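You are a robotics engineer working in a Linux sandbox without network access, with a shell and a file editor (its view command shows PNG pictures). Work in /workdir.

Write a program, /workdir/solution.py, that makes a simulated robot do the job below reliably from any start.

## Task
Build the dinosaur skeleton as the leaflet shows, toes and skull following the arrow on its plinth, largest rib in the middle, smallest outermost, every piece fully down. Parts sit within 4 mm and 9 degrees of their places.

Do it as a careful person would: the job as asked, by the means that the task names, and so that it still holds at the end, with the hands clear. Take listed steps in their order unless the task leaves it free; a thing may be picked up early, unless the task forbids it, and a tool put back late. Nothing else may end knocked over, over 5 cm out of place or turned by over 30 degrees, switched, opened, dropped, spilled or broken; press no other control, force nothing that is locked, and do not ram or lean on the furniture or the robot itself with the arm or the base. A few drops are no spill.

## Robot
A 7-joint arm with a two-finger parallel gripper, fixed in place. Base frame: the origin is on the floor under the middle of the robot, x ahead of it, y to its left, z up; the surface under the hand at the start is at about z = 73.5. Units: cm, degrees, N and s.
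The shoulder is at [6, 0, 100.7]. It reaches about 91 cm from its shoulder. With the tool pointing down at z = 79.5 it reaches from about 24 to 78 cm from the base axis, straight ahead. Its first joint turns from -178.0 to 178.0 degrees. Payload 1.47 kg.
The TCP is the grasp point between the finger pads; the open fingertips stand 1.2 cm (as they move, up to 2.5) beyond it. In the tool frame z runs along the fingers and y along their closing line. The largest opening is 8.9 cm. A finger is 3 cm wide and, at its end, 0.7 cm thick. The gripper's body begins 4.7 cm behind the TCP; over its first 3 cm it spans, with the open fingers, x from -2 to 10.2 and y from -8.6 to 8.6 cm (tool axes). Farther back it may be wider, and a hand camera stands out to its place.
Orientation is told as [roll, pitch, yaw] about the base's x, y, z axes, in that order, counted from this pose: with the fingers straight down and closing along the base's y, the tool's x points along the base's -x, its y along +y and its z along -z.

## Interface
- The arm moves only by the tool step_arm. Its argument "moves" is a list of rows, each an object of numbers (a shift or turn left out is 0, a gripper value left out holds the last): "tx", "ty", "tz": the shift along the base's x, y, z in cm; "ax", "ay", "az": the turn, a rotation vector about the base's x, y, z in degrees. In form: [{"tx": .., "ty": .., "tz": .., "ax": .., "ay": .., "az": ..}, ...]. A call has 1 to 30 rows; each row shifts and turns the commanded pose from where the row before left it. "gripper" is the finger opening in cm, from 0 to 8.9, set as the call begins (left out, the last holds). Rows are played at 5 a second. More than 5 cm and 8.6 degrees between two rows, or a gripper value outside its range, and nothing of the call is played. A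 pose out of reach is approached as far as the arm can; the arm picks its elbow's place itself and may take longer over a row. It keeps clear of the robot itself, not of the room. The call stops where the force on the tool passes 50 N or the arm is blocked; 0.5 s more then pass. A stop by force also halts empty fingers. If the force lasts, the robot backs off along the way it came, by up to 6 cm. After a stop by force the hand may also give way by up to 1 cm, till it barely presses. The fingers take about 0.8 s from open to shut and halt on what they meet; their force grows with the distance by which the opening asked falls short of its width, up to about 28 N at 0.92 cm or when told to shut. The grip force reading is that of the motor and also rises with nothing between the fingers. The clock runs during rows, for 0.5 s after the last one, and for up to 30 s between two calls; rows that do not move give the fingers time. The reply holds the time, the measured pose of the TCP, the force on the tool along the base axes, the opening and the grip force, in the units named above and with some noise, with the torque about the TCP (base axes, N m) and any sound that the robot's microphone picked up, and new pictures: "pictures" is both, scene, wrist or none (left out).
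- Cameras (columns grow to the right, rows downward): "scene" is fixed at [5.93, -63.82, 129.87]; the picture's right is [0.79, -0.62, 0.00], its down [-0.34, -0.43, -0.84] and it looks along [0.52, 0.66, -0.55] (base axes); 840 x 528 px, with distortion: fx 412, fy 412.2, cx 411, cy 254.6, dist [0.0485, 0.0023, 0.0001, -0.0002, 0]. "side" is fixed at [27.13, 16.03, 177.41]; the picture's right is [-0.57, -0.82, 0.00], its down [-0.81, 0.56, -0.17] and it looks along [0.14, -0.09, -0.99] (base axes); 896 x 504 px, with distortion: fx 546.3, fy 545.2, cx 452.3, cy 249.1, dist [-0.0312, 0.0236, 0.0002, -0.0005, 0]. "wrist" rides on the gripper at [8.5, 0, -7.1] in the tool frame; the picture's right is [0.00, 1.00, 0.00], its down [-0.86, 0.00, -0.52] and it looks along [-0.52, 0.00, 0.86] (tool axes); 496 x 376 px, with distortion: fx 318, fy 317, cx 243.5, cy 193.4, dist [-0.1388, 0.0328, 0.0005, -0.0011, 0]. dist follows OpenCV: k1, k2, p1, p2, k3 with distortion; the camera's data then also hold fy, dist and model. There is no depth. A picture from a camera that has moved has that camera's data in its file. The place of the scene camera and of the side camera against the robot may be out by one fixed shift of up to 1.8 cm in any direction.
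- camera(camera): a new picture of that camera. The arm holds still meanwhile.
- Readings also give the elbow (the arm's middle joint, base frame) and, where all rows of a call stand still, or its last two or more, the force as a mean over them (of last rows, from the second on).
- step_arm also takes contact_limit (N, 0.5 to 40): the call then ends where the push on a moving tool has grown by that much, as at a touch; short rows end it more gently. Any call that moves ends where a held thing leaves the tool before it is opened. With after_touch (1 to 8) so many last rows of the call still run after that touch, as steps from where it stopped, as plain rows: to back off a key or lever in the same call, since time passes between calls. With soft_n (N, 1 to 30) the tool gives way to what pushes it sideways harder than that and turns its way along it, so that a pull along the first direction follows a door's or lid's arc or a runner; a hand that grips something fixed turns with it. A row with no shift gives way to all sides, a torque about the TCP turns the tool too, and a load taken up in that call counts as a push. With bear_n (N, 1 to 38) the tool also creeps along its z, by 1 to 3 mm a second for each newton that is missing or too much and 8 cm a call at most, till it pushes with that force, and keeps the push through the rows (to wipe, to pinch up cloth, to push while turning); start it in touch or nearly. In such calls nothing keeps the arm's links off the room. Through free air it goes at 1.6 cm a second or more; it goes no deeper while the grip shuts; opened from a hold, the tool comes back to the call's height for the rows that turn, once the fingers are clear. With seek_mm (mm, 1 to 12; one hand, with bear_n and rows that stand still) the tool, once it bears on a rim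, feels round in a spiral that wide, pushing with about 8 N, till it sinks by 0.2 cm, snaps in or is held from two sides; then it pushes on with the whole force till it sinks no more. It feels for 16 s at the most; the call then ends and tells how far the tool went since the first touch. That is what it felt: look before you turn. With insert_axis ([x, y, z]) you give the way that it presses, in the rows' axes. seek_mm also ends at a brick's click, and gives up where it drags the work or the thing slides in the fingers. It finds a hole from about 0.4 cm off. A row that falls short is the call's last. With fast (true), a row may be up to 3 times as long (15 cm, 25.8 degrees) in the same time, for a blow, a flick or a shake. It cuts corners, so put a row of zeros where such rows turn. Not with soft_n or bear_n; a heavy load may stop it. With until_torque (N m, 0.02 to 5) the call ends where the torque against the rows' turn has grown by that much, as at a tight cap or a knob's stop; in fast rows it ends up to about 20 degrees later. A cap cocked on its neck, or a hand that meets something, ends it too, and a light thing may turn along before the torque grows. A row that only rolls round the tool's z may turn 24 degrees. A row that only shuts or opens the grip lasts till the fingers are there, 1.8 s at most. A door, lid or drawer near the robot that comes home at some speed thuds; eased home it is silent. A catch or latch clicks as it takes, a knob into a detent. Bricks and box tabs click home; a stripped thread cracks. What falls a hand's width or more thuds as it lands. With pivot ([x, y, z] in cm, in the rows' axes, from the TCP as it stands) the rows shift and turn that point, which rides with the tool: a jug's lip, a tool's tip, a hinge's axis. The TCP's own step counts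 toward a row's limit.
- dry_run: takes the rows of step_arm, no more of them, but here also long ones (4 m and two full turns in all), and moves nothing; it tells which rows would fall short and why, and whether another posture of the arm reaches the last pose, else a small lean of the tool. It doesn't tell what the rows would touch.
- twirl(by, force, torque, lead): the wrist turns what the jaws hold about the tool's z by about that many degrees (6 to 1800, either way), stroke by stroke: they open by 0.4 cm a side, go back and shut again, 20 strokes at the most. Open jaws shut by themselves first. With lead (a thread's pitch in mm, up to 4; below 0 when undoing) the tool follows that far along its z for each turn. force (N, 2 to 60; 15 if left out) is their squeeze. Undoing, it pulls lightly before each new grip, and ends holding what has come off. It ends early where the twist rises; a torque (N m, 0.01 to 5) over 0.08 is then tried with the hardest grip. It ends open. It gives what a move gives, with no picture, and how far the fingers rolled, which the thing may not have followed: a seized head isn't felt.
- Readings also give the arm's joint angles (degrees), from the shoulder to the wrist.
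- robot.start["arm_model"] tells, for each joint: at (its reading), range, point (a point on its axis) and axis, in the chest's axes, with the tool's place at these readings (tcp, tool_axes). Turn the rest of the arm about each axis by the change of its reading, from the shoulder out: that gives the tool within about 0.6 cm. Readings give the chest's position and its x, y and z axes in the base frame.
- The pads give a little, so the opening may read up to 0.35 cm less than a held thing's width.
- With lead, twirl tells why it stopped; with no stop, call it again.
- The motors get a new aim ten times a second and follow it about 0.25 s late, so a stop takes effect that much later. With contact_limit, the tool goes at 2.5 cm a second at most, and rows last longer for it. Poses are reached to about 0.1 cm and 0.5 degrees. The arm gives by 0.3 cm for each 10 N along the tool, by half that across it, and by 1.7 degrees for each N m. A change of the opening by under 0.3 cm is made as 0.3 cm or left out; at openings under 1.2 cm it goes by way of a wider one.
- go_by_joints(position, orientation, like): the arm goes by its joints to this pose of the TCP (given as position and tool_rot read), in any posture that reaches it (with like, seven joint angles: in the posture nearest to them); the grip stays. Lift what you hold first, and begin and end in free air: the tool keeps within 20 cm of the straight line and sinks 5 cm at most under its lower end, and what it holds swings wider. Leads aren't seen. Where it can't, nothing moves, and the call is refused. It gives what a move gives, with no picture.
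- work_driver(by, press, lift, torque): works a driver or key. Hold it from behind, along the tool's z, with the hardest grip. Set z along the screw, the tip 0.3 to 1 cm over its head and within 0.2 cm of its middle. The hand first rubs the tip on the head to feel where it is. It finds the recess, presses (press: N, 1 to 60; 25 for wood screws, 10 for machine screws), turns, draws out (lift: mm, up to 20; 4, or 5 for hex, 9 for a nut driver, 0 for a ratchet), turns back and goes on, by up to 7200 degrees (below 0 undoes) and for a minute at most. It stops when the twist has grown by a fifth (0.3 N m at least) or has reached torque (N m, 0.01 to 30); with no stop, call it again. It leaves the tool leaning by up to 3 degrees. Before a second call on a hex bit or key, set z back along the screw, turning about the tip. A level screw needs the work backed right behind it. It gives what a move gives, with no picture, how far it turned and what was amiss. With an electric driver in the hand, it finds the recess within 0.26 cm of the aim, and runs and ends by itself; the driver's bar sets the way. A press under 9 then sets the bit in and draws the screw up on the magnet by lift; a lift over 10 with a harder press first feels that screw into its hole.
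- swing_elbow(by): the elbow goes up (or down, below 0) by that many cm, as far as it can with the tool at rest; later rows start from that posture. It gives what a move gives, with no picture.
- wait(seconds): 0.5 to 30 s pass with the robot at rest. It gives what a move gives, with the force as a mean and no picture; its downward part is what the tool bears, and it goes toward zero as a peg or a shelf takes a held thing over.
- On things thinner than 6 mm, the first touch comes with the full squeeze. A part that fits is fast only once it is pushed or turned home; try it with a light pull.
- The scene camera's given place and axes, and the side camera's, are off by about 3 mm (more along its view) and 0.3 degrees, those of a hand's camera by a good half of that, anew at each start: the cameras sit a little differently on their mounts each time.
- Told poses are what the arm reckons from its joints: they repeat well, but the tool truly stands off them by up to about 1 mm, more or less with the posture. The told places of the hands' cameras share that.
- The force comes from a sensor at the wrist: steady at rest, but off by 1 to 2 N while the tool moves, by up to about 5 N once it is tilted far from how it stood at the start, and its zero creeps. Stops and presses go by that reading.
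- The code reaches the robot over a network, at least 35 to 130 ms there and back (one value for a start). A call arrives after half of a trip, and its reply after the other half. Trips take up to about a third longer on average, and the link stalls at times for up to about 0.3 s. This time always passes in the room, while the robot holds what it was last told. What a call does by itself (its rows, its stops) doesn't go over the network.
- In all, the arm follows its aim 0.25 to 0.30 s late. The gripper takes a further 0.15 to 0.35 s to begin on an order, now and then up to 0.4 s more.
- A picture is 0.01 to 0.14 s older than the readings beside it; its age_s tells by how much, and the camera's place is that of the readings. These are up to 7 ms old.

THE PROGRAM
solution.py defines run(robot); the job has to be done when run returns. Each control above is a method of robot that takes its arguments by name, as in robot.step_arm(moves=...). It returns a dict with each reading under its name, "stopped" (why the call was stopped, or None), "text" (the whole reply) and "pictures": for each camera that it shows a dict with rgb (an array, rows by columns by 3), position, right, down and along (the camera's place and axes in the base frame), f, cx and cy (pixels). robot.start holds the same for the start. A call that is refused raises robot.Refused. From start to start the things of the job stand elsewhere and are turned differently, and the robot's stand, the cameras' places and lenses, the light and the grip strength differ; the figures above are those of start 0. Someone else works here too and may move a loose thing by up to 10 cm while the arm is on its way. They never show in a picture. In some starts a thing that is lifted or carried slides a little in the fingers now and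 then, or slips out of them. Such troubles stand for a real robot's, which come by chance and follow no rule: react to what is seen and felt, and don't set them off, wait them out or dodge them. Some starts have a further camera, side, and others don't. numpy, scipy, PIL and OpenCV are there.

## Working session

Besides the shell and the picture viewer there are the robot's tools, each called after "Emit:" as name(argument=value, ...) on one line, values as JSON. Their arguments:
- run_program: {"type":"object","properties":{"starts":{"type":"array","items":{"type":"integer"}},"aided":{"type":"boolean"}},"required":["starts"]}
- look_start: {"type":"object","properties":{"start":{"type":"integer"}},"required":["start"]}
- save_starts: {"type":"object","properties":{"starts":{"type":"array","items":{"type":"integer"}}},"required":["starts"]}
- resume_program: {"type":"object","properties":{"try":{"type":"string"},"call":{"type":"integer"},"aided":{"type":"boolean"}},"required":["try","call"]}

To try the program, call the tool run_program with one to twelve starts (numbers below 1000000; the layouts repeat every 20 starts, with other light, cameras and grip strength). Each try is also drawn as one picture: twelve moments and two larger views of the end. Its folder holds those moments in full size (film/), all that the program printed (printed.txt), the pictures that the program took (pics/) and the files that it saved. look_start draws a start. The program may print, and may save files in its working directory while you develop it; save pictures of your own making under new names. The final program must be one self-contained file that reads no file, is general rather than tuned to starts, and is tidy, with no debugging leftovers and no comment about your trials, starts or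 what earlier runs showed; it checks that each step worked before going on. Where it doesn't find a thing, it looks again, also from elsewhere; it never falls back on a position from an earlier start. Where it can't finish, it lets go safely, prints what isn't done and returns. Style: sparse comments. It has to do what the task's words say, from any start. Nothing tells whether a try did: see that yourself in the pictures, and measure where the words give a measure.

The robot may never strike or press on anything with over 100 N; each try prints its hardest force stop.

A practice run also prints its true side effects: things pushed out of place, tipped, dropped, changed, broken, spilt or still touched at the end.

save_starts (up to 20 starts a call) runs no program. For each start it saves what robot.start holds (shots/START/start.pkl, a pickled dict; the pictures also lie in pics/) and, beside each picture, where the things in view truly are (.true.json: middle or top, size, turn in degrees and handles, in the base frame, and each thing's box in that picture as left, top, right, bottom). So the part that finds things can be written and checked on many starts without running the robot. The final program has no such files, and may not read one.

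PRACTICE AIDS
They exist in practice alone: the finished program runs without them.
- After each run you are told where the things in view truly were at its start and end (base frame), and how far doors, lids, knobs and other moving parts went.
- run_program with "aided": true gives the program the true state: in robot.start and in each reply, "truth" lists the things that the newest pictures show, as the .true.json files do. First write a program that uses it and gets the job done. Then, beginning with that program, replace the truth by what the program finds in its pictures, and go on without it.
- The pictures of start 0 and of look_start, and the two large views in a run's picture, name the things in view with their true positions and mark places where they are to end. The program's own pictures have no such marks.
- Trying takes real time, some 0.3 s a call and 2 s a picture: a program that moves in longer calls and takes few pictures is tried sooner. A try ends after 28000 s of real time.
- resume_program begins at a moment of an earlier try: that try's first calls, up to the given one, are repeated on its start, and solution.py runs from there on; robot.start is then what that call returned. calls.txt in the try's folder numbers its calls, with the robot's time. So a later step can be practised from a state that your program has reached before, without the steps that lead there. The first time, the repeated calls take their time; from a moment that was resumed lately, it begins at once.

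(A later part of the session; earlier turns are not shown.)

Emit:
run_program(starts=[525,526,512,513,514,515,516,517,518,519,520,521])

```text
start 525: the program ran to its end; ended at 917 s after 472 calls; force stops 0; side effects: none; picture: runs/040_start525/film.png
truly, at the start (base frame, cm): dinosaur plinth middle [35.7, 26.3, 74.5], turned 117.0 degrees; thin leg middle [11.4, 42.7, 78.8], turned -53.0 degrees; thin leg middle [17.0, 46.9, 78.8], turned -53.0 degrees; thick leg middle [22.6, 51.0, 78.8], turned -53.0 degrees; thick leg middle [28.2, 55.2, 78.8], turned -53.0 degrees; cross bar middle [63.3, 19.6, 75.6], turned -50.0 degrees; cross bar middle [67.8, 14.2, 75.6], turned -50.0 degrees; backbone middle [14.6, 55.5, 81.2], turned -143.0 degrees; small rib middle [48.1, 6.9, 77.6], turned -50.0 degrees; medium rib middle [57.1, -3.9, 78.1], turned -50.0 degrees; large rib middle [60.3, 7.9, 78.7], turned -50.0 degrees; medium rib middle [55.8, 13.3, 78.1], turned -50.0 degrees; small rib middle [52.6, 1.5, 77.6], turned -50.0 degrees; tail bone middle [62.8, 1.0, 76.1], turned -50.0 degrees; tail bone middle [67.8, 5.1, 76.1], turned -50.0 degrees; skull middle [72.8, 10.1, 77.0], turned -50.0 degrees
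truly, at the end (base frame, cm): dinosaur plinth middle [35.7, 26.3, 74.5], turned 117.0 degrees; thin leg middle [42.0, 21.5, 78.8], turned 117.0 degrees; thin leg middle [36.0, 18.4, 78.8], turned 117.0 degrees; thick leg middle [35.5, 34.1, 78.8], turned 117.0 degrees; thick leg middle [29.5, 30.9, 78.8], turned 118.0 degrees; cross bar middle [38.9, 20.1, 82.6], turned -63.0 degrees; cross bar middle [32.5, 32.6, 82.6], turned -63.0 degrees; backbone middle [35.0, 27.7, 86.4], turned 117.0 degrees; small rib middle [37.8, 22.2, 84.2], turned -63.0 degrees; medium rib middle [34.7, 28.3, 83.6], turned -63.0 degrees; large rib middle [35.7, 26.3, 83.1], turned -62.0 degrees; medium rib middle [36.8, 24.3, 83.6], turned -63.0 degrees; small rib middle [33.6, 30.4, 84.2], turned -63.0 degrees; tail bone middle [29.8, 37.7, 83.0], turned -63.0 degrees; tail bone middle [31.1, 35.2, 84.2], turned -63.0 degrees; skull middle [42.4, 13.3, 92.7], turned 117.0 degrees
stands moved [[0.0, 0.1], [0.2, 0.3], [0.3, 0.5]]
The skeleton is complete.

start 526: the program ran to its end; ended at 905 s after 481 calls; force stops 0; side effects: none; picture: runs/040_start526/film.png
truly, at the start (base frame, cm): dinosaur plinth middle [38.7, 36.2, 74.5], turned 158.0 degrees; thin leg middle [12.5, 50.6, 78.8], turned -47.0 degrees; thin leg middle [17.6, 55.3, 78.8], turned -47.0 degrees; thick leg middle [22.8, 59.9, 78.8], turned -47.0 degrees; thick leg middle [28.0, 64.7, 78.8], turned -47.0 degrees; cross bar middle [63.0, 27.7, 75.6], turned -52.0 degrees; cross bar middle [67.4, 22.2, 75.6], turned -52.0 degrees; backbone middle [14.4, 63.6, 81.2], turned -137.0 degrees; small rib middle [47.5, 15.5, 77.6], turned -52.0 degrees; medium rib middle [56.1, 4.4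, 78.1], turned -52.0 degrees; large rib middle [59.7, 16.1, 78.7], turned -52.0 degrees; medium rib middle [55.3, 21.6, 78.1], turned -52.0 degrees; small rib middle [51.8, 9.9, 77.6], turned -52.0 degrees; tail bone middle [62.0, 9.1, 76.1], turned -52.0 degrees; tail bone middle [67.1, 13.1, 76.1], turned -52.0 degrees; skull middle [72.2, 17.9, 77.0], turned -52.0 degrees
truly, at the end (base frame, cm): dinosaur plinth middle [38.7, 36.2, 74.5], turned 158.0 degrees; thin leg middle [46.7, 36.6, 78.8], turned 158.0 degrees; thin leg middle [44.1, 30.3, 78.8], turned 158.0 degrees; thick leg middle [33.6, 42.0, 78.8], turned 158.0 degrees; thick leg middle [31.0, 35.7, 78.8], turned 158.0 degrees; cross bar middle [45.2, 33.5, 82.6], turned -22.0 degrees; cross bar middle [32.3, 38.9, 82.6], turned -22.0 degrees; backbone middle [37.4, 36.8, 86.4], turned 158.0 degrees; small rib middle [43.0, 34.5, 84.2], turned -22.0 degrees; medium rib middle [36.6, 37.1, 83.6], turned -22.0 degrees; large rib middle [38.7, 36.2, 83.1], turned -22.0 degrees; medium rib middle [40.9, 35.4, 83.6], turned -22.0 degrees; small rib middle [34.5, 38.0, 84.2], turned -22.0 degrees; tail bone middle [26.9, 41.1, 83.0], turned -22.0 degrees; tail bone middle [29.5, 40.0, 84.2], turned -22.0 degrees; skull middle [52.3, 30.6, 92.7], turned 158.0 degrees
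stands moved [[0.0, 0.0], [0.4, 0.1], [0.5, 0.4]]
The skeleton is complete.

start 512: the program ran to its end; ended at 858 s after 443 calls; force stops 0; side effects: none; picture: runs/040_start512/film.png
truly, at the start (base frame, cm): dinosaur plinth middle [30.0, 34.9, 74.5], turned -127.0 degrees; thin leg middle [5.8, 46.8, 78.8], turned -42.0 degrees; thin leg middle [10.4, 52.1, 78.8], turned -42.0 degrees; thick leg middle [15.2, 57.2, 78.8], turned -42.0 degrees; thick leg middle [19.9, 62.4, 78.8], turned -42.0 degrees; cross bar middle [53.7, 28.1, 75.6], turned -42.0 degrees; cross bar middle [58.9, 23.4, 75.6], turned -42.0 degrees; backbone middle [6.5, 60.1, 81.2], turned -132.0 degrees; small rib middle [40.5, 13.4, 77.6], turned -42.0 degrees; medium rib middle [50.9, 4.0, 78.1], turned -42.0 degrees; large rib middle [52.4, 16.1, 78.7], turned -42.0 degrees; medium rib middle [47.2, 20.8, 78.1], turned -42.0 degrees; small rib middle [45.7, 8.7, 77.6], turned -42.0 degrees; tail bone middle [55.9, 9.6, 76.1], turned -42.0 degrees; tail bone middle [60.3, 14.4, 76.1], turned -42.0 degrees; skull middle [64.5, 20.0, 77.0], turned -42.0 degrees
truly, at the end (base frame, cm): dinosaur plinth middle [30.0, 34.9, 74.5], turned -127.0 degrees; thin leg middle [31.6, 42.7, 78.8], turned -127.0 degrees; thin leg middle [37.0, 38.6, 78.8], turned -127.0 degrees; thick leg middle [23.1, 31.3, 78.8], turned -127.0 degrees; thick leg middle [28.6, 27.3, 78.8], turned -127.0 degrees; cross bar middle [34.2, 40.5, 82.6], turned 53.0 degrees; cross bar middle [25.8, 29.3, 82.6], turned 53.0 degrees; backbone middle [29.1, 33.7, 86.4], turned -127.0 degrees; small rib middle [32.7, 38.6, 84.2], turned 54.0 degrees; medium rib middle [28.6, 33.0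, 83.6], turned 53.0 degrees; large rib middle [29.9, 34.9, 83.1], turned 53.0 degrees; medium rib middle [31.3, 36.7, 83.6], turned 53.0 degrees; small rib middle [27.2, 31.2, 84.2], turned 53.0 degrees; tail bone middle [22.3, 24.6, 83.0], turned 54.0 degrees; tail bone middle [24.0, 26.9, 84.2], turned 54.0 degrees; skull middle [38.6, 46.6, 92.8], turned -126.0 degrees
stands moved [[0.0, 0.0], [0.6, 0.1], [0.5, 0.1]]
The skeleton is complete.

start 513: the program ran to its end; ended at 1029 s after 518 calls; force stops 0; side effects: none; picture: runs/040_start513/film.png
truly, at the start (base frame, cm): dinosaur plinth middle [35.4, 37.8, 74.5], turned -113.0 degrees; thin leg middle [7.0, 46.7, 78.8], turned -37.0 degrees; thin leg middle [11.3, 52.3, 78.8], turned -37.0 degrees; thick leg middle [15.6, 57.8, 78.8], turned -37.0 degrees; thick leg middle [19.9, 63.3, 78.8], turned -37.0 degrees; cross bar middle [56.1, 28.5, 75.6], turned -46.0 degrees; cross bar middle [60.9, 23.4, 75.6], turned -46.0 degrees; backbone middle [6.7, 59.9, 81.2], turned -127.0 degrees; small rib middle [41.7, 14.8, 77.6], turned -46.0 degrees; medium rib middle [51.3, 4.7, 78.1], turned -46.0 degrees; large rib middle [53.8, 16.6, 78.7], turned -46.0 degrees; medium rib middle [49.0, 21.7, 78.1], turned -46.0 degrees; small rib middle [46.5, 9.7, 77.6], turned -46.0 degrees; tail bone middle [56.8, 9.8, 76.1], turned -46.0 degrees; tail bone middle [61.5, 14.3, 76.1], turned -46.0 degrees; skull middle [66.1, 19.6, 77.0], turned -46.0 degrees
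truly, at the end (base frame, cm): dinosaur plinth middle [35.4, 37.8, 74.5], turned -113.0 degrees; thin leg middle [35.2, 45.8, 78.8], turned -113.0 degrees; thin leg middle [41.4, 43.1, 78.8], turned -113.0 degrees; thick leg middle [29.6, 32.8, 78.8], turned -113.0 degrees; thick leg middle [35.9, 30.1, 78.8], turned -113.0 degrees; cross bar middle [38.2, 44.3, 82.6], turned -113.0 degrees; cross bar middle [32.7, 31.4, 82.6], turned -113.0 degrees; backbone middle [34.9, 36.4, 86.4], turned -113.0 degrees; small rib middle [37.2, 42.0, 84.2], turned -113.0 degrees; medium rib middle [34.5, 35.7, 83.6], turned 67.0 degrees; large rib middle [35.4, 37.8, 83.1], turned -113.0 degrees; medium rib middle [36.4, 39.9, 83.6], turned -113.0 degrees; small rib middle [33.6, 33.5, 84.2], turned 67.0 degrees; tail bone middle [30.4, 26.0, 83.0], turned -112.0 degrees; tail bone middle [31.6, 28.6, 84.2], turned -113.0 degrees; skull middle [41.2, 51.2, 92.8], turned -113.0 degrees
Trouble with the thick leg: it slipped out of the fingers.
stands moved [[0.0, 0.0], [0.4, 0.1], [0.5, 0.2]]
The skeleton is complete.

start 514: the program ran to its end; ended at 1245 s after 579 calls; force stops 0; side effects: none; picture: runs/040_start514/film.png
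truly, at the start (base frame, cm): dinosaur plinth middle [41.3, -9.2, 74.5], turned -7.0 degrees; thin leg middle [27.1, 21.4, 78.8], turned -90.0 degrees; thin leg middle [34.1, 21.4, 78.8], turned -90.0 degrees; thick leg middle [41.1, 21.3, 78.8], turned -90.0 degrees; thick leg middle [48.1, 21.3, 78.8], turned -90.0 degrees; cross bar middle [48.1, -29.6, 75.6], turned -92.0 degrees; cross bar middle [47.9, -36.6, 75.6], turned -92.0 degrees; backbone middle [37.4, 29.7, 81.2], turned -180.0 degrees; small rib middle [28.3, -29.0, 77.6], turned -92.0 degrees; medium rib middle [27.9, -43.0, 78.1], turned -92.0 degrees; large rib middle [38.1, -36.3, 78.7], turned -92.0 degrees; medium rib middle [38.3, -29.3, 78.1], turned -92.0 degrees; small rib middle [28.1, -36.0, 77.6], turned -92.0 degrees; tail bone middle [35.4, -43.2, 76.1], turned -92.0 degrees; tail bone middle [41.9, -43.4, 76.1], turned -92.0 degrees; skull middle [48.9, -43.0, 77.0], turned -92.0 degrees
truly, at the end (base frame, cm): dinosaur plinth middle [41.3, -9.2, 74.5], turned -7.0 degrees; thin leg middle [33.7, -11.7, 78.8], turned -7.0 degrees; thin leg middle [34.5, -5.0, 78.8], turned -7.0 degrees; thick leg middle [47.8, -13.4, 78.8], turned -7.0 degrees; thick leg middle [48.6, -6.6, 78.8], turned -7.0 degrees; cross bar middle [34.3, -8.4, 82.6], turned -7.0 degrees; cross bar middle [48.2, -10.0, 82.6], turned -7.0 degrees; backbone middle [42.7, -9.3, 86.4], turned -7.0 degrees; small rib middle [36.7, -8.6, 84.2], turned -7.0 degrees; medium rib middle [43.5, -9.4, 83.6], turned -7.0 degrees; large rib middle [41.2, -9.2, 83.1], turned -7.0 degrees; medium rib middle [39.0, -8.9, 83.6], turned -7.0 degrees; small rib middle [45.8, -9.7, 84.2], turned -7.0 degrees; tail bone middle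 [53.9, -10.6, 83.0], turned -7.0 degrees; tail bone middle [51.1, -10.3, 84.2], turned -7.0 degrees; skull middle [26.7, -7.5, 92.7], turned -7.0 degrees
Trouble with the cross bar: it slipped out of the fingers.
stands moved [[0.0, 0.0], [0.4, 0.4], [0.3, 0.3]]
The skeleton is complete.

start 515: the program ran to its end; ended at 1235 s after 607 calls; force stops 0; side effects: none; picture: runs/040_start515/film.png
truly, at the start (base frame, cm): dinosaur plinth middle [27.0, 37.9, 74.5], turned 51.0 degrees; thin leg middle [4.7, 49.2, 78.8], turned -49.0 degrees; thin leg middle [10.0, 53.8, 78.8], turned -49.0 degrees; thick leg middle [15.4, 58.3, 78.8], turned -49.0 degrees; thick leg middle [20.7, 62.9, 78.8], turned -49.0 degrees; cross bar middle [56.5, 28.3, 75.6], turned -51.0 degrees; cross bar middle [60.9, 22.8, 75.6], turned -51.0 degrees; backbone middle [7.0, 62.2, 81.2], turned -139.0 degrees; small rib middle [41.0, 16.0, 77.6], turned -51.0 degrees; medium rib middle [49.8, 5.0, 78.1], turned -51.0 degrees; large rib middle [53.2, 16.7, 78.7], turned -51.0 degrees; medium rib middle [48.8, 22.2, 78.1], turned -51.0 degrees; small rib middle [45.4, 10.5, 77.6], turned -51.0 degrees; tail bone middle [55.6, 9.7, 76.1], turned -51.0 degrees; tail bone middle [60.7, 13.8, 76.1], turned -51.0 degrees; skull middle [65.8, 18.6, 77.0], turned -51.0 degrees
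truly, at the end (base frame, cm): dinosaur plinth middle [27.0, 37.9, 74.5], turned 51.0 degrees; thin leg middle [25.2, 30.2, 78.8], turned 51.0 degrees; thin leg middle [19.9, 34.4, 78.8], turned 51.0 degrees; thick leg middle [34.0, 41.2, 78.8], turned 51.0 degrees; thick leg middle [28.7, 45.5, 78.8], turned 52.0 degrees; cross bar middle [22.7, 32.4, 82.6], turned 51.0 degrees; cross bar middle [31.4, 43.4, 82.6], turned 51.0 degrees; backbone middle [28.0, 39.1, 86.4], turned 51.0 degrees; small rib middle [24.2, 34.3, 84.2], turned 51.0 degrees; medium rib middle [28.5, 39.7, 83.6], turned 51.0 degrees; large rib middle [27.0, 37.9, 83.1], turned 51.0 degrees; medium rib middle [25.6, 36.1, 83.6], turned 51.0 degrees; small rib middle [29.9, 41.5, 84.2], turned 52.0 degrees; tail bone middle [35.0, 47.9, 83.0], turned 50.0 degrees; tail bone middle [33.3, 45.7, 84.2], turned 51.0 degrees; skull middle [17.9, 26.5, 92.7], turned 51.0 degrees
Trouble with the thick leg: it slipped out of the fingers.
stands moved [[0.0, 0.0], [0.3, 0.1], [0.2, 0.0]]
The skeleton is complete.

start 516: the program ran to its end; ended at 846 s after 453 calls; force stops 0; side effects: none; picture: runs/040_start516/film.png
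truly, at the start (base frame, cm): dinosaur plinth middle [45.5, 4.9, 74.5], turned -93.0 degrees; thin leg middle [29.5, 27.8, 78.8], turned -92.0 degrees; thin leg middle [36.5, 27.6, 78.8], turned -92.0 degrees; thick leg middle [43.5, 27.2, 78.8], turned -92.0 degrees; thick leg middle [50.5, 26.9, 78.8], turned -92.0 degrees; cross bar middle [49.1, -22.7, 75.6], turned -86.0 degrees; cross bar middle [49.6, -29.7, 75.6], turned -86.0 degrees; backbone middle [40.1, 35.7, 81.2], turned 178.0 degrees; small rib middle [29.3, -24.2, 77.6], turned -86.0 degrees; medium rib middle [30.4, -38.2, 78.1], turned -86.0 degrees; large rib middle [39.8, -30.4, 78.7], turned -86.0 degrees; medium rib middle [39.3, -23.5, 78.1], turned -86.0 degrees; small rib middle [29.9, -31.2, 77.6], turned -86.0 degrees; tail bone middle [37.9, -37.6, 76.1], turned -86.0 degrees; tail bone middle [44.3, -37.1, 76.1], turned -86.0 degrees; skull middle [51.3, -36.0, 77.0], turned -86.0 degrees
truly, at the end (base frame, cm): dinosaur plinth middle [45.5, 4.9, 74.5], turned -93.0 degrees; thin leg middle [42.4, 12.2, 78.8], turned -93.0 degrees; thin leg middle [49.2, 11.9, 78.8], turned -93.0 degrees; thick leg middle [41.8, -1.9, 78.8], turned -93.0 degrees; thick leg middle [48.6, -2.2, 78.8], turned -93.0 degrees; cross bar middle [45.9, 11.9, 82.6], turned -93.0 degrees; cross bar middle [45.2, -2.1, 82.6], turned -93.0 degrees; backbone middle [45.5, 3.4, 86.4], turned -93.0 degrees; small rib middle [45.7, 9.5, 84.2], turned -93.0 degrees; medium rib middle [45.4, 2.6, 83.6], turned -93.0 degrees; large rib middle [45.5, 4.8, 83.1], turned -93.0 degrees; medium rib middle [45.7, 7.1, 83.6], turned -93.0 degrees; small rib middle [45.3, 0.3, 84.2], turned -93.0 degrees; tail bone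 middle [44.9, -7.9, 83.0], turned -92.0 degrees; tail bone middle [45.0, -5.1, 84.2], turned -93.0 degrees; skull middle [46.2, 19.5, 92.7], turned -93.0 degrees
stands moved [[0.0, 0.0], [0.1, 0.2], [0.2, 0.0]]
The skeleton is complete.

start 517: the program ran to its end; ended at 898 s after 455 calls; force stops 0; side effects: none; picture: runs/040_start517/film.png
truly, at the start (base frame, cm): dinosaur plinth middle [42.0, 27.2, 74.5], turned 111.0 degrees; thin leg middle [14.1, 37.9, 78.8], turned -52.0 degrees; thin leg middle [19.6, 42.2, 78.8], turned -52.0 degrees; thick leg middle [25.2, 46.4, 78.8], turned -52.0 degrees; thick leg middle [30.7, 50.8, 78.8], turned -52.0 degrees; cross bar middle [66.4, 18.5, 75.6], turned -48.0 degrees; cross bar middle [71.2, 13.3, 75.6], turned -48.0 degrees; backbone middle [17.0, 50.8, 81.2], turned -142.0 degrees; small rib middle [51.8, 5.1, 77.6], turned -48.0 degrees; medium rib middle [61.2, -5.2, 78.1], turned -48.0 degrees; large rib middle [63.9, 6.7, 78.7], turned -48.0 degrees; medium rib middle [59.2, 11.9, 78.1], turned -48.0 degrees; small rib middle [56.5, -0.1, 77.6], turned -48.0 degrees; tail bone middle [66.8, -0.2, 76.1], turned -48.0 degrees; tail bone middle [71.6, 4.2, 76.1], turned -48.0 degrees; skull middle [76.3, 9.4, 77.0], turned -48.0 degrees
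truly, at the end (base frame, cm): dinosaur plinth middle [42.0, 27.3, 74.5], turned 111.0 degrees; thin leg middle [47.8, 21.8, 78.8], turned 111.0 degrees; thin leg middle [41.4, 19.3, 78.8], turned 111.0 degrees; thick leg middle [42.8, 35.0, 78.8], turned 111.0 degrees; thick leg middle [36.4, 32.5, 78.8], turned 111.0 degrees; cross bar middle [44.6, 20.7, 82.6], turned -69.0 degrees; cross bar middle [39.6, 33.8, 82.6], turned -69.0 degrees; backbone middle [41.6, 28.6, 86.4], turned 111.0 degrees; small rib middle [43.7, 23.0, 84.2], turned -70.0 degrees; medium rib middle [41.3, 29.4, 83.6], turned -69.0 degrees; large rib middle [42.1, 27.3, 83.1], turned -69.0 degrees; medium rib middle [42.9, 25.1, 83.6], turned -69.0 degrees; small rib middle [40.4, 31.6, 84.2], turned -69.0 degrees; tail bone middle [37.6, 39.2, 83.0], turned -71.0 degrees; tail bone middle [38.6, 36.6, 84.2], turned -69.0 degrees; skull middle [47.2, 13.5, 92.7], turned 111.0 degrees
stands moved [[0.0, 0.0], [0.4, 0.2], [0.5, 0.6]]
The skeleton is complete.

start 518: the program ran to its end; ended at 2251 s after 1003 calls; force stops 0; side effects: none; picture: runs/040_start518/film.png
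truly, at the start (base frame, cm): dinosaur plinth middle [41.6, 46.9, 74.5], turned 171.0 degrees; thin leg middle [16.2, 51.6, 78.8], turned -43.0 degrees; thin leg middle [21.0, 56.7, 78.8], turned -43.0 degrees; thick leg middle [25.9, 61.7, 78.8], turned -43.0 degrees; thick leg middle [30.7, 66.8, 78.8], turned -43.0 degrees; cross bar middle [65.4, 31.1, 75.6], turned -43.0 degrees; cross bar middle [70.5, 26.3, 75.6], turned -43.0 degrees; backbone middle [17.2, 64.8, 81.2], turned -133.0 degrees; small rib middle [51.9, 16.6, 77.6], turned -43.0 degrees; medium rib middle [62.1, 7.1, 78.1], turned -43.0 degrees; large rib middle [63.8, 19.2, 78.7], turned -43.0 degrees; medium rib middle [58.7, 23.9, 78.1], turned -43.0 degrees; small rib middle [57.0, 11.9, 77.6], turned -43.0 degrees; tail bone middle [67.2, 12.6, 76.1], turned -43.0 degrees; tail bone middle [71.7, 17.3, 76.1], turned -43.0 degrees; skull middle [76.0, 22.8, 77.0], turned -43.0 degrees
truly, at the end (base frame, cm): dinosaur plinth middle [41.6, 46.9, 74.5], turned 171.0 degrees; thin leg middle [49.3, 49.2, 78.8], turned 171.0 degrees; thin leg middle [48.2, 42.5, 78.8], turned 171.0 degrees; thick leg middle [35.3, 51.4, 78.8], turned 171.0 degrees; thick leg middle [34.2, 44.7, 78.8], turned 171.0 degrees; cross bar middle [48.5, 45.9, 82.6], turned -9.0 degrees; cross bar middle [34.7, 48.1, 82.6], turned -9.0 degrees; backbone middle [40.1, 47.2, 86.4], turned 171.0 degrees; small rib middle [46.2, 46.2, 84.2], turned -10.0 degrees; medium rib middle [39.3, 47.3, 83.6], turned -9.0 degrees; large rib middle [41.6, 47.0, 83.1], turned -9.0 degrees; medium rib middle [43.8, 46.6, 83.6], turned -9.0 degrees; small rib middle [37.1, 47.7, 84.2], turned -9.0 degrees; tail bone middle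 [29.0, 49.0, 83.0], turned -10.0 degrees; tail bone middle [31.7, 48.6, 84.2], turned -8.0 degrees; skull middle [56.1, 44.7, 92.7], turned 171.0 degrees
Trouble with the thin leg: it slipped out of the fingers.
Trouble with the cross bar: it slipped out of the fingers.
stands moved [[0.0, 0.0], [0.2, 0.2], [0.3, 0.0]]
The skeleton is complete.

start 519: the program ran to its end; ended at 905 s after 460 calls; force stops 0; side effects: none; picture: runs/040_start519/film.png
truly, at the start (base frame, cm): dinosaur plinth middle [45.1, -0.4, 74.5], turned -8.0 degrees; thin leg middle [31.5, 21.2, 78.8], turned -91.0 degrees; thin leg middle [38.4, 21.0, 78.8], turned -91.0 degrees; thick leg middle [45.4, 20.7, 78.8], turned -91.0 degrees; thick leg middle [52.4, 20.6, 78.8], turned -91.0 degrees; cross bar middle [54.8, -29.4, 75.6], turned -89.0 degrees; cross bar middle [54.9, -36.4, 75.6], turned -89.0 degrees; backbone middle [41.9, 29.3, 81.2], turned 179.0 degrees; small rib middle [35.0, -29.7, 77.6], turned -89.0 degrees; medium rib middle [35.2, -43.7, 78.1], turned -89.0 degrees; large rib middle [45.1, -36.5, 78.7], turned -89.0 degrees; medium rib middle [45.0, -29.5, 78.1], turned -89.0 degrees; small rib middle [35.1, -36.7, 77.6], turned -89.0 degrees; tail bone middle [42.7, -43.5, 76.1], turned -89.0 degrees; tail bone middle [49.2, -43.4, 76.1], turned -89.0 degrees; skull middle [56.2, -42.7, 77.0], turned -89.0 degrees
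truly, at the end (base frame, cm): dinosaur plinth middle [45.1, -0.4, 74.5], turned -8.0 degrees; thin leg middle [37.6, -2.8, 78.8], turned -7.0 degrees; thin leg middle [38.4, 3.9, 78.8], turned -7.0 degrees; thick leg middle [51.6, -4.7, 78.8], turned -7.0 degrees; thick leg middle [52.5, 2.1, 78.8], turned -7.0 degrees; cross bar middle [38.2, 0.6, 82.6], turned -8.0 degrees; cross bar middle [52.1, -1.3, 82.6], turned -7.0 degrees; backbone middle [46.6, -0.5, 86.4], turned -8.0 degrees; small rib middle [40.6, 0.3, 84.2], turned -8.0 degrees; medium rib middle [47.4, -0.7, 83.6], turned -8.0 degrees; large rib middle [45.2, -0.4, 83.1], turned -8.0 degrees; medium rib middle [42.9, 0.0, 83.6], turned -8.0 degrees; small rib middle [49.7, -0.9, 84.2], turned -8.0 degrees; tail bone middle [57.8, -2.0, 83.0], turned -8.0 degrees; tail bone middle [55.1, -1.6, 84.2], turned -7.0 degrees; skull middle [30.6, 1.6, 92.7], turned -8.0 degrees
stands moved [[0.0, 0.0], [0.1, 0.7], [0.4, 0.1]]
The skeleton is complete.

start 520: the program ran to its end; ended at 1161 s after 600 calls; force stops 0; side effects: none; picture: runs/040_start520/film.png
truly, at the start (base frame, cm): dinosaur plinth middle [39.3, 2.8, 74.5], turned 2.0 degrees; thin leg middle [33.6, 29.0, 78.8], turned -87.0 degrees; thin leg middle [40.6, 29.4, 78.8], turned -87.0 degrees; thick leg middle [47.6, 29.6, 78.8], turned -87.0 degrees; thick leg middle [54.6, 29.9, 78.8], turned -87.0 degrees; cross bar middle [55.3, -20.6, 75.6], turned -98.0 degrees; cross bar middle [54.4, -27.5, 75.6], turned -98.0 degrees; backbone middle [43.5, 37.8, 81.2], turned -177.0 degrees; small rib middle [35.6, -18.0, 77.6], turned -98.0 degrees; medium rib middle [33.8, -31.9, 78.1], turned -98.0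 degrees; large rib middle [44.6, -26.2, 78.7], turned -98.0 degrees; medium rib middle [45.6, -19.3, 78.1], turned -98.0 degrees; small rib middle [34.7, -24.9, 77.6], turned -98.0 degrees; tail bone middle [41.2, -32.8, 76.1], turned -98.0 degrees; tail bone middle [47.7, -33.7, 76.1], turned -98.0 degrees; skull middle [54.7, -34.0, 77.0], turned -98.0 degrees
truly, at the end (base frame, cm): dinosaur plinth middle [39.3, 2.8, 74.5], turned 2.0 degrees; thin leg middle [32.2, -0.8, 78.8], turned 2.0 degrees; thin leg middle [32.0, 6.0, 78.8], turned 2.0 degrees; thick leg middle [46.3, -0.4, 78.8], turned 2.0 degrees; thick leg middle [46.1, 6.4, 78.8], turned 2.0 degrees; cross bar middle [32.3, 2.6, 82.6], turned 1.0 degrees; cross bar middle [46.3, 2.9, 82.6], turned 1.0 degrees; backbone middle [40.8, 2.8, 86.4], turned 1.0 degrees; small rib middle [34.7, 2.7, 84.2], turned 0.0 degrees; medium rib middle [41.6, 2.8, 83.6], turned 1.0 degrees; large rib middle [39.3, 2.8, 83.1], turned 1.0 degrees; medium rib middle [37.0, 2.7, 83.6], turned 1.0 degrees; small rib middle [43.9, 2.9, 84.2], turned 1.0 degrees; tail bone middle [52.1, 3.1, 83.0], turned 1.0 degrees; tail bone middle [49.3, 3.0, 84.2], turned 1.0 degrees; skull middle [24.7, 2.4, 92.7], turned 1.0 degrees
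stands moved [[0.1, 0.0], [0.2, 0.0], [0.1, 0.1]]
The skeleton is complete.

start 521: the program ran to its end; ended at 870 s after 454 calls; force stops 0; side effects: none; picture: runs/040_start521/film.png
truly, at the start (base frame, cm): dinosaur plinth middle [28.5, 43.8, 74.5], turned 170.0 degrees; thin leg middle [7.4, 51.1, 78.8], turned -48.0 degrees; thin leg middle [12.6, 55.8, 78.8], turned -48.0 degrees; thick leg middle [17.9, 60.4, 78.8], turned -48.0 degrees; thick leg middle [23.0, 65.1, 78.8], turned -48.0 degrees; cross bar middle [58.0, 31.9, 75.6], turned -47.0 degrees; cross bar middle [62.8, 26.7, 75.6], turned -47.0 degrees; backbone middle [9.4, 64.1, 81.2], turned -138.0 degrees; small rib middle [43.5, 18.4, 77.6], turned -47.0 degrees; medium rib middle [53.0, 8.1, 78.1], turned -47.0 degrees; large rib middle [55.6, 20.1, 78.7], turned -47.0 degrees; medium rib middle [50.8, 25.2, 78.1], turned -47.0 degrees; small rib middle [48.3, 13.3, 77.6], turned -47.0 degrees; tail bone middle [58.5, 13.2, 76.1], turned -47.0 degrees; tail bone middle [63.3, 17.6, 76.1], turned -47.0 degrees; skull middle [68.0, 22.9, 77.0], turned -47.0 degrees
truly, at the end (base frame, cm): dinosaur plinth middle [28.5, 43.8, 74.5], turned 171.0 degrees; thin leg middle [36.1, 46.0, 78.8], turned 171.0 degrees; thin leg middle [35.0, 39.2, 78.8], turned 171.0 degrees; thick leg middle [22.2, 48.3, 78.8], turned 170.0 degrees; thick leg middle [21.1, 41.6, 78.8], turned 170.0 degrees; cross bar middle [35.4, 42.6, 82.6], turned -9.0 degrees; cross bar middle [21.6, 45.0, 82.6], turned -9.0 degrees; backbone middle [27.0, 44.1, 86.4], turned 170.0 degrees; small rib middle [33.0, 43.1, 84.2], turned -10.0 degrees; medium rib middle [26.2, 44.2, 83.6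], turned -10.0 degrees; large rib middle [28.5, 43.8, 83.1], turned -10.0 degrees; medium rib middle [30.7, 43.4, 83.6], turned -10.0 degrees; small rib middle [23.9, 44.6, 84.2], turned -10.0 degrees; tail bone middle [15.8, 46.0, 83.0], turned -9.0 degrees; tail bone middle [18.6, 45.5, 84.2], turned -9.0 degrees; skull middle [42.9, 41.4, 92.7], turned 170.0 degrees
stands moved [[0.0, 0.0], [0.1, 0.1], [0.2, 0.3]]
The skeleton is complete.
```

```bash
cd /workdir; for f in runs/040_*/log.txt; do echo -n "${f:14:3} "; sed -n '/===== skull/,/===== review/p' $f | grep " down\|inspect" | awk '{ if ($3=="down") {gsub(/[\[\]]/,"",$0); printf "%s:%s ", $4, $NF} else {gsub(/[\[\]]/,"",$0); printf "| I z%s %s %s ", $7, $(NF-1), $NF} }' | cut -c1-330; echo; done; grep -c "False$" runs/040_*/log.txt
```

```text
512 1.4:0.44 1.22:0.07 1.05:0.04 0.88:0.07 0.7:-0.02 0.53:-0.08 0.35:0.1 | I z0.02 skull True 

513 1.4:0.06 1.22:0.14 1.05:0.04 0.88:0.15 0.7:0.11 0.53:0.1 0.35:0.09 | I z-0.03 skull True 

514 1.4:0.02 1.22:-0.17 1.05:-0.23 0.88:-0.11 0.7:-0.11 0.53:-0.16 0.35:0.02 | I z0.01 skull True 

515 1.4:0.18 1.22:0.23 1.05:0.07 0.88:-0.06 0.7:0.03 0.53:0.16 0.35:-0.03 | I z0.02 skull True 

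516 1.4:0.06 1.22:0.31 1.05:0.11 0.88:0.13 0.7:0.18 0.53:0.14 0.35:0.16 | I z0.06 skull True 

517 1.4:0.03 1.22:0.01 1.05:0. 0.88:0.07 0.7:0.18 0.53:-0.04 0.35:0.02 | I z0.01 skull True 

518 1.4:-0.11 1.22:-0.18 1.05:-0.28 0.88:-0.22 0.7:-0.2 0.53:-0.28 0.35:-0.13 | I z0.03 skull True 

519 1.4:-0.21 1.22:-0.1 1.05:-0.05 0.88:-0.17 0.7:-0.07 0.53:-0.02 0.35:-0.04 | I z0.05 skull True 

520 1.4:0.04 1.22:0.35 1.05:0.11 0.88:0.07 0.7:-0.02 0.53:0.35 0.35:0.13 | I z-0.01 skull True 

521 1.4:-0.12 1.22:-0.01 1.05:0.09 0.88:0.03 0.7:-0.1 0.53:0.01 0.35:-0.13 | I z0.03 skull True 

525 1.4:0.27 1.22:-0.13 1.05:-0.61 0.88:0.09 0.7:0.09 0.53:0.19 0.35:0.45 | I z0. skull True 

526 1.4:-0.09 1.22:-0.08 1.05:-0.09 0.88:0.09 0.7:-0.01 0.53:-0.12 0.35:-0.18 | I z0.01 skull True 

runs/040_start512/log.txt:11
runs/040_start513/log.txt:10
runs/040_start514/log.txt:9
runs/040_start515/log.txt:13
runs/040_start516/log.txt:10
runs/040_start517/log.txt:9
runs/040_start518/log.txt:12
runs/040_start519/log.txt:11
runs/040_start520/log.txt:13
runs/040_start521/log.txt:12
runs/040_start525/log.txt:9
runs/040_start526/log.txt:9
```

```bash
cd /workdir && grep -n "=====\|TROUBLE\|False$\|parking\|amiss\|pressed\|stroke" runs/040_start520/log.txt | cut -c1-150; echo; grep -n "=====\|TROUBLE\|False$\|parking\|amiss\|pressed\|stroke" runs/040_start518/log.txt | cut -c1-150
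```

```text
6:[30 60] ===== thin leg
18:[63 116]   down -0.3 [-1.17  0.02  0.2  -0.09  1.3  -0.3 ] False
20:[71 133]   inspect 0.14 [ 0.02 -0.01 -0.18 -0.02  0.34  0.28] thin leg False
22:[79 151]   inspect 0.14 [-0.02  0.02  0.21 -0.41 -0.03  0.2 ] thin leg False
23:[82 160]   pressed thin leg -0.02
25:[91 179]   inspect 0.11 [ 0.01 -0.01 -0.14 -0.22  0.28 -0.23] thin leg False
29:[109 225]   parking 5 [0. 0. 0.] [  69.92  -29.04   73.6  -150.      0.      0.  ] 1.04
42:[163 350]   down -0.3 [-0.07 -0.   -0.07 -0.16  0.7   0.  ] False
45:[173 372] ===== thin leg
51:[192 404]   down -0.3 [ 0.1  -0.03 -0.09  0.35 -0.1  -0.1 ] False
54:[200 422] ===== thick leg
60:[218 458]   down -0.3 [ 0.07  0.02 -0.1   0.01 -0.2  -0.  ] False
63:[226 476] ===== thick leg
71:[248 516]   down -0.3 [-0.02 -0.   -0.17 -0.27  0.4   0.  ] False
74:[256 534] ===== cross bar
85:[281 581] ===== cross bar
96:[307 628] ===== backbone
109:[344 700] ===== large rib
116:[358 727]   down 0.65 [-0.02 -0.03  0.66  0.23  0.1   0.  ] False
119:[366 741] ===== medium rib
126:[380 771]   down 0.75 [-0.01 -0.04  0.75  0.22  0.2   0.  ] False
129:[388 786] ===== medium rib
136:[402 816]   down 0.75 [-0.03 -0.08  0.76 -0.02  0.   -0.3 ] False
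139:[410 832] ===== small rib
146:[422 860]   down 0.85 [-0.01 -0.04  0.83  0.02  0.2   0.2 ] False
149:[432 878] ===== small rib
156:[448 909]   down 0.75 [-0.03 -0.04  0.77 -0.01  0.    0.1 ] False
159:[456 924] ===== tail bone
175:[495 984] ===== tail bone
191:[531 1042] ===== skull
207:[569 1102] ===== review

6:[30 63] ===== thin leg
12:[45 96]   down -0.3 [ 0.05  0.08  0.09  0.   -0.    0.1 ] False
15:[53 113] ===== thin leg
19:[64 137] TROUBLE thin leg it slipped out of the fingers
23:[87 187]   parking 2 [180.   85.6 180. ] [  58.69   47.     75.23  120.     85.6  -180.  ] 1.24
30:[123 278]   parking 5 [0. 0. 0.] [ 49.08  30.96  73.44 -30.     0.     0.  ] 0.68
41:[171 404]   down -0.3 [ 0.05  0.04 -0.06  0.39 -0.2   0.1 ] False
44:[179 419] ===== thick leg
50:[197 453]   down -0.3 [ 0.04  0.02  0.07  0.15 -0.2   0.2 ] False
53:[207 473] ===== thick leg
59:[220 501]   down -0.3 [ 0.03  0.06  0.02 -0.06  0.3   0.  ] False
62:[228 517] ===== cross bar
66:[238 535] TROUBLE cross bar it slipped out of the fingers
89:[493 1149] ===== cross bar
97:[508 1184]   down -0.3 [ 0.11 -0.06 -0.02  0.22 -0.1  -0.  ] False
100:[516 1198] ===== backbone
101:[516 1198] ===== large rib
102:[516 1198] ===== medium rib
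103:[516 1198] ===== medium rib
104:[516 1198] ===== small rib
105:[516 1198] ===== small rib
106:[516 1198] ===== tail bone
107:[516 1198] ===== tail bone
108:[516 1198] ===== skull
109:[516 1198] ===== review
116:[530 1225] ===== cross bar
128:[636 1501]   parking 4 [  0.   -85.91   0.  ] [ 44.67  31.    78.03 180.   -85.91   0.  ] 5.21
135:[673 1597]   parking 5 [0. 0. 0.] [43.   61.   73.44  0.    0.    0.  ] 1.14
148:[717 1715]   down -0.3 [-0.06  0.05 -0.22  0.04  0.    0.1 ] False
151:[725 1728] ===== backbone
161:[750 1779]   inspect 0.99 [ 0.01  0.02  0.35  0.15 -0.32  0.04] backbone False
164:[758 1793] ===== large rib
171:[772 1822]   down 0.35 [ 0.06 -0.07  0.34  0.29  0.   -0.2 ] False
174:[780 1838] ===== medium rib
181:[794 1867]   down 0.45 [-0.01 -0.01  0.38 -0.   -0.    0.1 ] False
184:[800 1879] ===== medium rib
191:[814 1909]   down 0.25 [-0.02 -0.03  0.24  0.07  0.2  -0.2 ] False
194:[820 1921] ===== small rib
201:[838 1953]   down 0.4 [ 0.03 -0.05  0.36  0.04 -0.1   0.  ] False
204:[846 1967] ===== small rib
211:[860 1998]   down 0.55 [ 0.    0.05  0.54 -0.34 -0.1  -0.  ] False
214:[866 2010] ===== tail bone
230:[902 2066] ===== tail bone
246:[938 2127] ===== skull
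262:[972 2190] ===== review
```

```bash
cd /workdir && sed -n 6,44p runs/040_start520/log.txt | cut -c1-170; echo; sed -n '62,88p;116,163p' runs/040_start518/log.txt | cut -c1-170
```

```text
[30 60] ===== thin leg
[30 60]   choose 12 0.85 after 0.44 grip [0.  0.  4.6 0.  0.  0. ] 0.5 0.0 lean 0.0
[33 67]   track leg rack 0.97 [-0.09 -0.09  0.03 -0.06]
[36 72]   gripped 0.48 [-0.01 -0.01 -0.02 -0.18  0.1  -0.2 ] [0. 0. 1.]
[39 80]   track plinth 1.0 [0.01 0.05 0.   0.07]
[39 80]   in hand 0 0 [-0.    0.03 -0.19]
[43 88]   down -0.3 [-0.05  0.03  0.77 -0.06 -0.1  -0.1 ] True
[48 94]   down -0.3 [-0.18  0.07  0.79 -0.06 -0.1  -0.2 ] True
[52 99]   down -0.3 [-0.4   0.01  0.59 -0.06  0.6  -0.4 ] True
[55 103]   track plinth 1.0 [ 0.02 -0.    0.01  0.03]
[55 103]   in hand 0 0 [ 0.   -0.    0.16]
[59 111]   down -0.3 [-0.3  -0.01  0.68 -0.09  0.6  -0.1 ] True
[63 116]   down -0.3 [-1.17  0.02  0.2  -0.09  1.3  -0.3 ] False
[71 133]   track plinth 0.8 [-0.01 -0.01 -0.   -0.19]
[71 133]   inspect 0.14 [ 0.02 -0.01 -0.18 -0.02  0.34  0.28] thin leg False
[79 151]   track plinth 0.88 [-0.02 -0.   -0.    0.15]
[79 151]   inspect 0.14 [-0.02  0.02  0.21 -0.41 -0.03  0.2 ] thin leg False
[82 160]   pressed thin leg -0.02
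[91 179]   track plinth 0.89 [ 0.02  0.    0.   -0.04]
[91 179]   inspect 0.11 [ 0.01 -0.01 -0.14 -0.22  0.28 -0.23] thin leg False
[101 202]   locate [0.81 0.81 0.21 0.08] [ 31.52  -0.83  76.44 175.34 -86.38   6.63]
[109 225]   locate [0.76 0.76 0.76 0.05] [ 31.56  -0.85  76.47 173.49 -86.51   8.51]
[109 225]   choose 179 3.24 after 1.94 grip [-0.19  0.    4.52  0.   45.    0.  ] 0.5 1.07 lean 43.15
[109 225]   parking 5 [0. 0. 0.] [  69.92  -29.04   73.6  -150.      0.      0.  ] 1.04
[115 243]   gripped 0.51 [ 0.1   0.04  0.04  0.15  0.15 -0.16] [0. 0. 1.]
[115 243]   draw out [0. 0. 1.] 0.0
[118 256]   put down [ 0.05  0.01  0.34 -0.3  -0.15  0.  ]
[134 285]   locate [0.87 0.87 0.87] [  70.06  -29.01   73.77 -150.14    0.18    0.29]
[142 309]   locate [0.88 0.87 0.87] [  70.04  -29.01   73.83 -150.04    0.19    0.2 ]
[142 309]   choose 242 0.64 after 0.44 grip [0.  0.  4.6 0.  0.  0. ] 0.5 0.0 lean 0.0
[147 324]   gripped 0.48 [-0.03 -0.01 -0.02 -0.36  0.   -0.1 ] [0. 0. 1.]
[147 324]   draw out [0. 0. 1.] 0.0
[149 331]   track plinth 1.0 [ 0.03  0.05 -0.02  0.07]
[149 331]   in hand 0 0 [0.   0.02 0.2 ]
[153 339]   down -0.3 [-0.07  0.03  0.93 -0.26  0.3  -0.  ] True
[160 346]   down -0.3 [-0.16 -0.02  0.91 -0.26  0.3  -0.  ] True
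[163 350]   down -0.3 [-0.07 -0.   -0.07 -0.16  0.7   0.  ] False
[173 372]   track plinth 1.0 [-0.01 -0.08  0.06 -0.04]
[173 372]   inspect 0.82 [ 0.05  0.02 -0.02  0.45  0.18 -0.07] thin leg True

[228 517] ===== cross bar
[228 517]   choose 8 0.0 after 0.0 grip [  0.     0.     1.05 180.     0.     0.  ] 0.5 0.0 lean 0.0
[233 527]   track rib rack 0.97 [ 0.02 -0.    0.02 -0.03]
[236 532]   gripped 0.49 [ 0.05  0.03  0.03 -0.08  0.2  -0.1 ] [0. 0. 1.]
[238 535] TROUBLE cross bar it slipped out of the fingers
[253 565]   locate [ 0.46  0.46 -0.36  0.33] [  64.66   31.75   75.94   46.41    0.61 -169.08]
[261 587]   locate [0.54 0.54 0.46 0.33] [  65.34   31.31   75.48   47.08    0.25 -114.69]
[274 615]   locate [ 0.44  0.44 -0.4 ] [  65.09   31.43   75.98   46.93    0.64 -139.2 ]
[284 642]   locate [0.5  0.51 0.48 0.31] [  65.33   31.3    75.46 -133.2    -0.3   113.71]
[293 667]   locate [0.49 0.5  0.12] [  65.4    31.22   75.31 -133.74   -0.93  107.93]
[303 693]   locate [0.53 0.53 0.52 0.28] [  65.34   31.3    75.46   47.24    0.36 -113.95]
[314 720]   locate [-0.07 -0.06 -0.44  0.19] [48.45 45.89 81.23 80.86  0.    0.  ]
[327 750]   locate [ 0.12 -0.06 -0.42  0.3 ] [48.45 45.88 81.2  80.87  0.    0.  ]
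[338 778]   locate [-0.13 -0.09  0.14  0.45] [65.35 31.19 74.27 46.9   0.    0.  ]
[348 804]   locate [0.53 0.53 0.35 0.3 ] [  65.32   31.3    75.48   46.73    0.66 -115.36]
[359 830]   locate [ 0.46 -0.07  0.2 ] [  65.33   31.34   75.64   46.65    0.84 -124.63]
[371 861]   locate [0.51 0.51 0.51 0.34] [  65.33   31.31   75.5    46.96    0.45 -114.41]
[384 889]   locate [-0.83 -0.59 -0.36  0.21] [48.46 45.88 81.23 80.89  0.    0.  ]
[397 920]   locate [-0.04 -0.04 -0.14] [62.64 -1.16 87.24 -9.34  1.61 89.17]
[410 949]   locate [ 0.    0.03 -0.48] [ 92.94  -1.86  87.49 123.31  -9.59 -77.11]
[423 978]   locate [-1.02 -1.09 -0.79] [62.65 62.63 80.19 48.96  4.96 -3.36]
[434 1006]   locate [-0.08 -0.08 -0.48] [  28.31   17.41   93.26 -101.61  -13.8   -14.43]
[445 1036]   locate [-0.09 -0.07  0.23] [61.32  6.23 77.92 52.09  0.76  9.94]
[456 1062]   locate [ 0.27 -0.12 -0.46] [ 90.23   2.84  78.85   4.44 -69.41 -48.31]
[469 1092]   locate [-0.09 -0.09 -0.42] [46.07 70.44 94.08 90.3  46.95  3.06]
[480 1118]   locate [-0.08 -0.08  0.13] [35.76 48.44 79.99 78.83  1.19 -1.65]
[493 1149]   locate [-0.14 -0.14 -0.61] [ 39.95  37.24  94.46  55.64   1.32 -48.36]
[530 1225] ===== cross bar
[541 1251]   locate [ 0.47  0.47 -0.38  0.33] [  64.94   31.69   76.09 -134.26   -2.92  146.03]
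[551 1278]   locate [0.49 0.49 0.46 0.31] [  65.21   31.38   75.43   46.99    0.38 -112.91]
[564 1308]   locate [ 0.45  0.45 -0.41] [  65.     31.61   75.96 -133.64   -0.66  142.24]
[574 1337]   locate [0.51 0.5  0.48 0.31] [  65.19   31.38   75.43   47.28    0.73 -112.41]
[583 1360]   locate [0.42 0.42 0.18] [  65.23   31.35   75.18 -133.03   -0.67  106.96]
[593 1389]   locate [0.52 0.52 0.52 0.3 ] [  65.21   31.37   75.38 -132.66   -0.29  111.4 ]
[604 1417]   locate [-0.06 -0.06 -0.42  0.22] [48.47 45.91 81.24 80.94  0.    0.  ]
[615 1445]   locate [-0.03 -0.03 -0.37  0.27] [48.46 45.88 81.2  80.84  0.    0.  ]
[626 1474]   locate [0.03 0.1  0.15 0.45] [65.27 31.2  74.24 47.05  0.    0.  ]
[636 1501]   locate [0.55 0.55 0.4  0.3 ] [  65.22   31.38   75.43 -133.19   -0.51  112.4 ]
[636 1501]   choose 240 7.77 after 3.98 grip [ -2.76   0.91   1.21 134.01  10.55  79.27] 2.2 2.51 lean 53.84
[636 1501]   parking 4 [  0.   -85.91   0.  ] [ 44.67  31.    78.03 180.   -85.91   0.  ] 5.21
[642 1519]   gripped 2.32 [-0.09  0.05 -0.07  0.05 -0.22  0.17] [0. 0. 1.]
[642 1519]   draw out [0. 0. 1.] 0.0
[647 1536]   put down [ 0.02  0.06 -0.    0.08  0.31 -0.04]
[663 1569]   locate [0.89 0.9  0.89] [ 44.53  31.34  78.03 -15.16  85.91  -0.33]
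[673 1597]   locate [0.88 0.87 0.88] [ 44.53  31.33  78.04 -16.35  85.88  -1.79]
[673 1597]   choose 316 2.78 after 1.5 grip [ -0.65   0.     1.97 180.    45.     0.  ] 0.5 1.17 lean 40.91
[673 1597]   parking 5 [0. 0. 0.] [43.   61.   73.44  0.    0.    0.  ] 1.14
[680 1620]   gripped 0.49 [-0.05 -0.06  0.06 -0.03  0.21 -0.23] [0. 0. 1.]
[680 1620]   draw out [0. 0. 1.] 0.0
[683 1632]   put down [ 0.03  0.03  0.01 -0.13  0.11 -0.42]
[699 1664]   locate [0.86 0.86 0.86] [42.95 61.09 73.42 -0.12  0.17  0.27]
[707 1686]   locate [0.84 0.83 0.83] [ 42.95  61.1   73.43 179.85   0.    -0.4 ]
[707 1686]   choose 171 0.0 after 0.0 grip [0.   0.   1.05 0.   0.   0.  ] 0.5 0.0 lean 1.5
[712 1702]   gripped 0.52 [ 0.05 -0.04  0.01  0.16 -0.28 -0.02] [0. 0. 1.]
[712 1702]   draw out [0. 0. 1.] 0.0
[714 1708]   track plinth 0.99 [-0.   -0.05 -0.01  0.2 ]
[714 1708]   in hand 0 0 [ 0.   -0.01 -0.22]
[714 1708]   support 0.87 [ 0.01  0.   -0.  ]
[714 1708]   support 0.77 [ 0.01  0.05 -0.  ]
[717 1715]   down -0.3 [-0.06  0.05 -0.22  0.04  0.    0.1 ] False
[725 1728]   track plinth 0.99 [-0.02  0.04  0.01 -0.17]
[725 1728]   inspect 0.98 [-0.04  0.02 -0.03  0.29 -0.46 -0.25] cross bar True
[725 1728] ===== backbone
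[725 1728]   choose 12 0.0 after 0.0 grip [  0.8   0.   -3.6 180.    0.    0. ] 0.5 0.0 lean 0.0
[730 1738]   track leg rack 0.93 [-0.03 -0.05 -0.03  0.02]
[733 1747]   gripped 0.49 [-0.03  0.01  0.07 -0.04 -0.1   0.4 ] [0. 0. 1.]
[736 1753]   track plinth 1.0 [ 0.01 -0.    0.01 -0.02]
[736 1753]   in hand 0 0 [ 0.    0.07 -0.24]
[736 1753]   support 1.0 [0.03 0.03 0.  ]
[736 1753]   support 1.0 [ 0.01  0.01 -0.02]
[742 1765]   down -0.3 [ 0.01 -0.06  0.19  0.17 -0.    0.4 ] True
[750 1779]   track plinth 1.0 [-0.02 -0.01 -0.01 -0.  ]
[750 1779]   inspect 0.99 [ 0.01  0.02  0.35  0.15 -0.32  0.04] backbone False
[758 1793]   track plinth 1.0 [ 0.03  0.01 -0.03  0.02]
[758 1793]   inspect 1.0 [-0.01  0.02 -0.03  0.11  0.07 -0.2 ] backbone True
```

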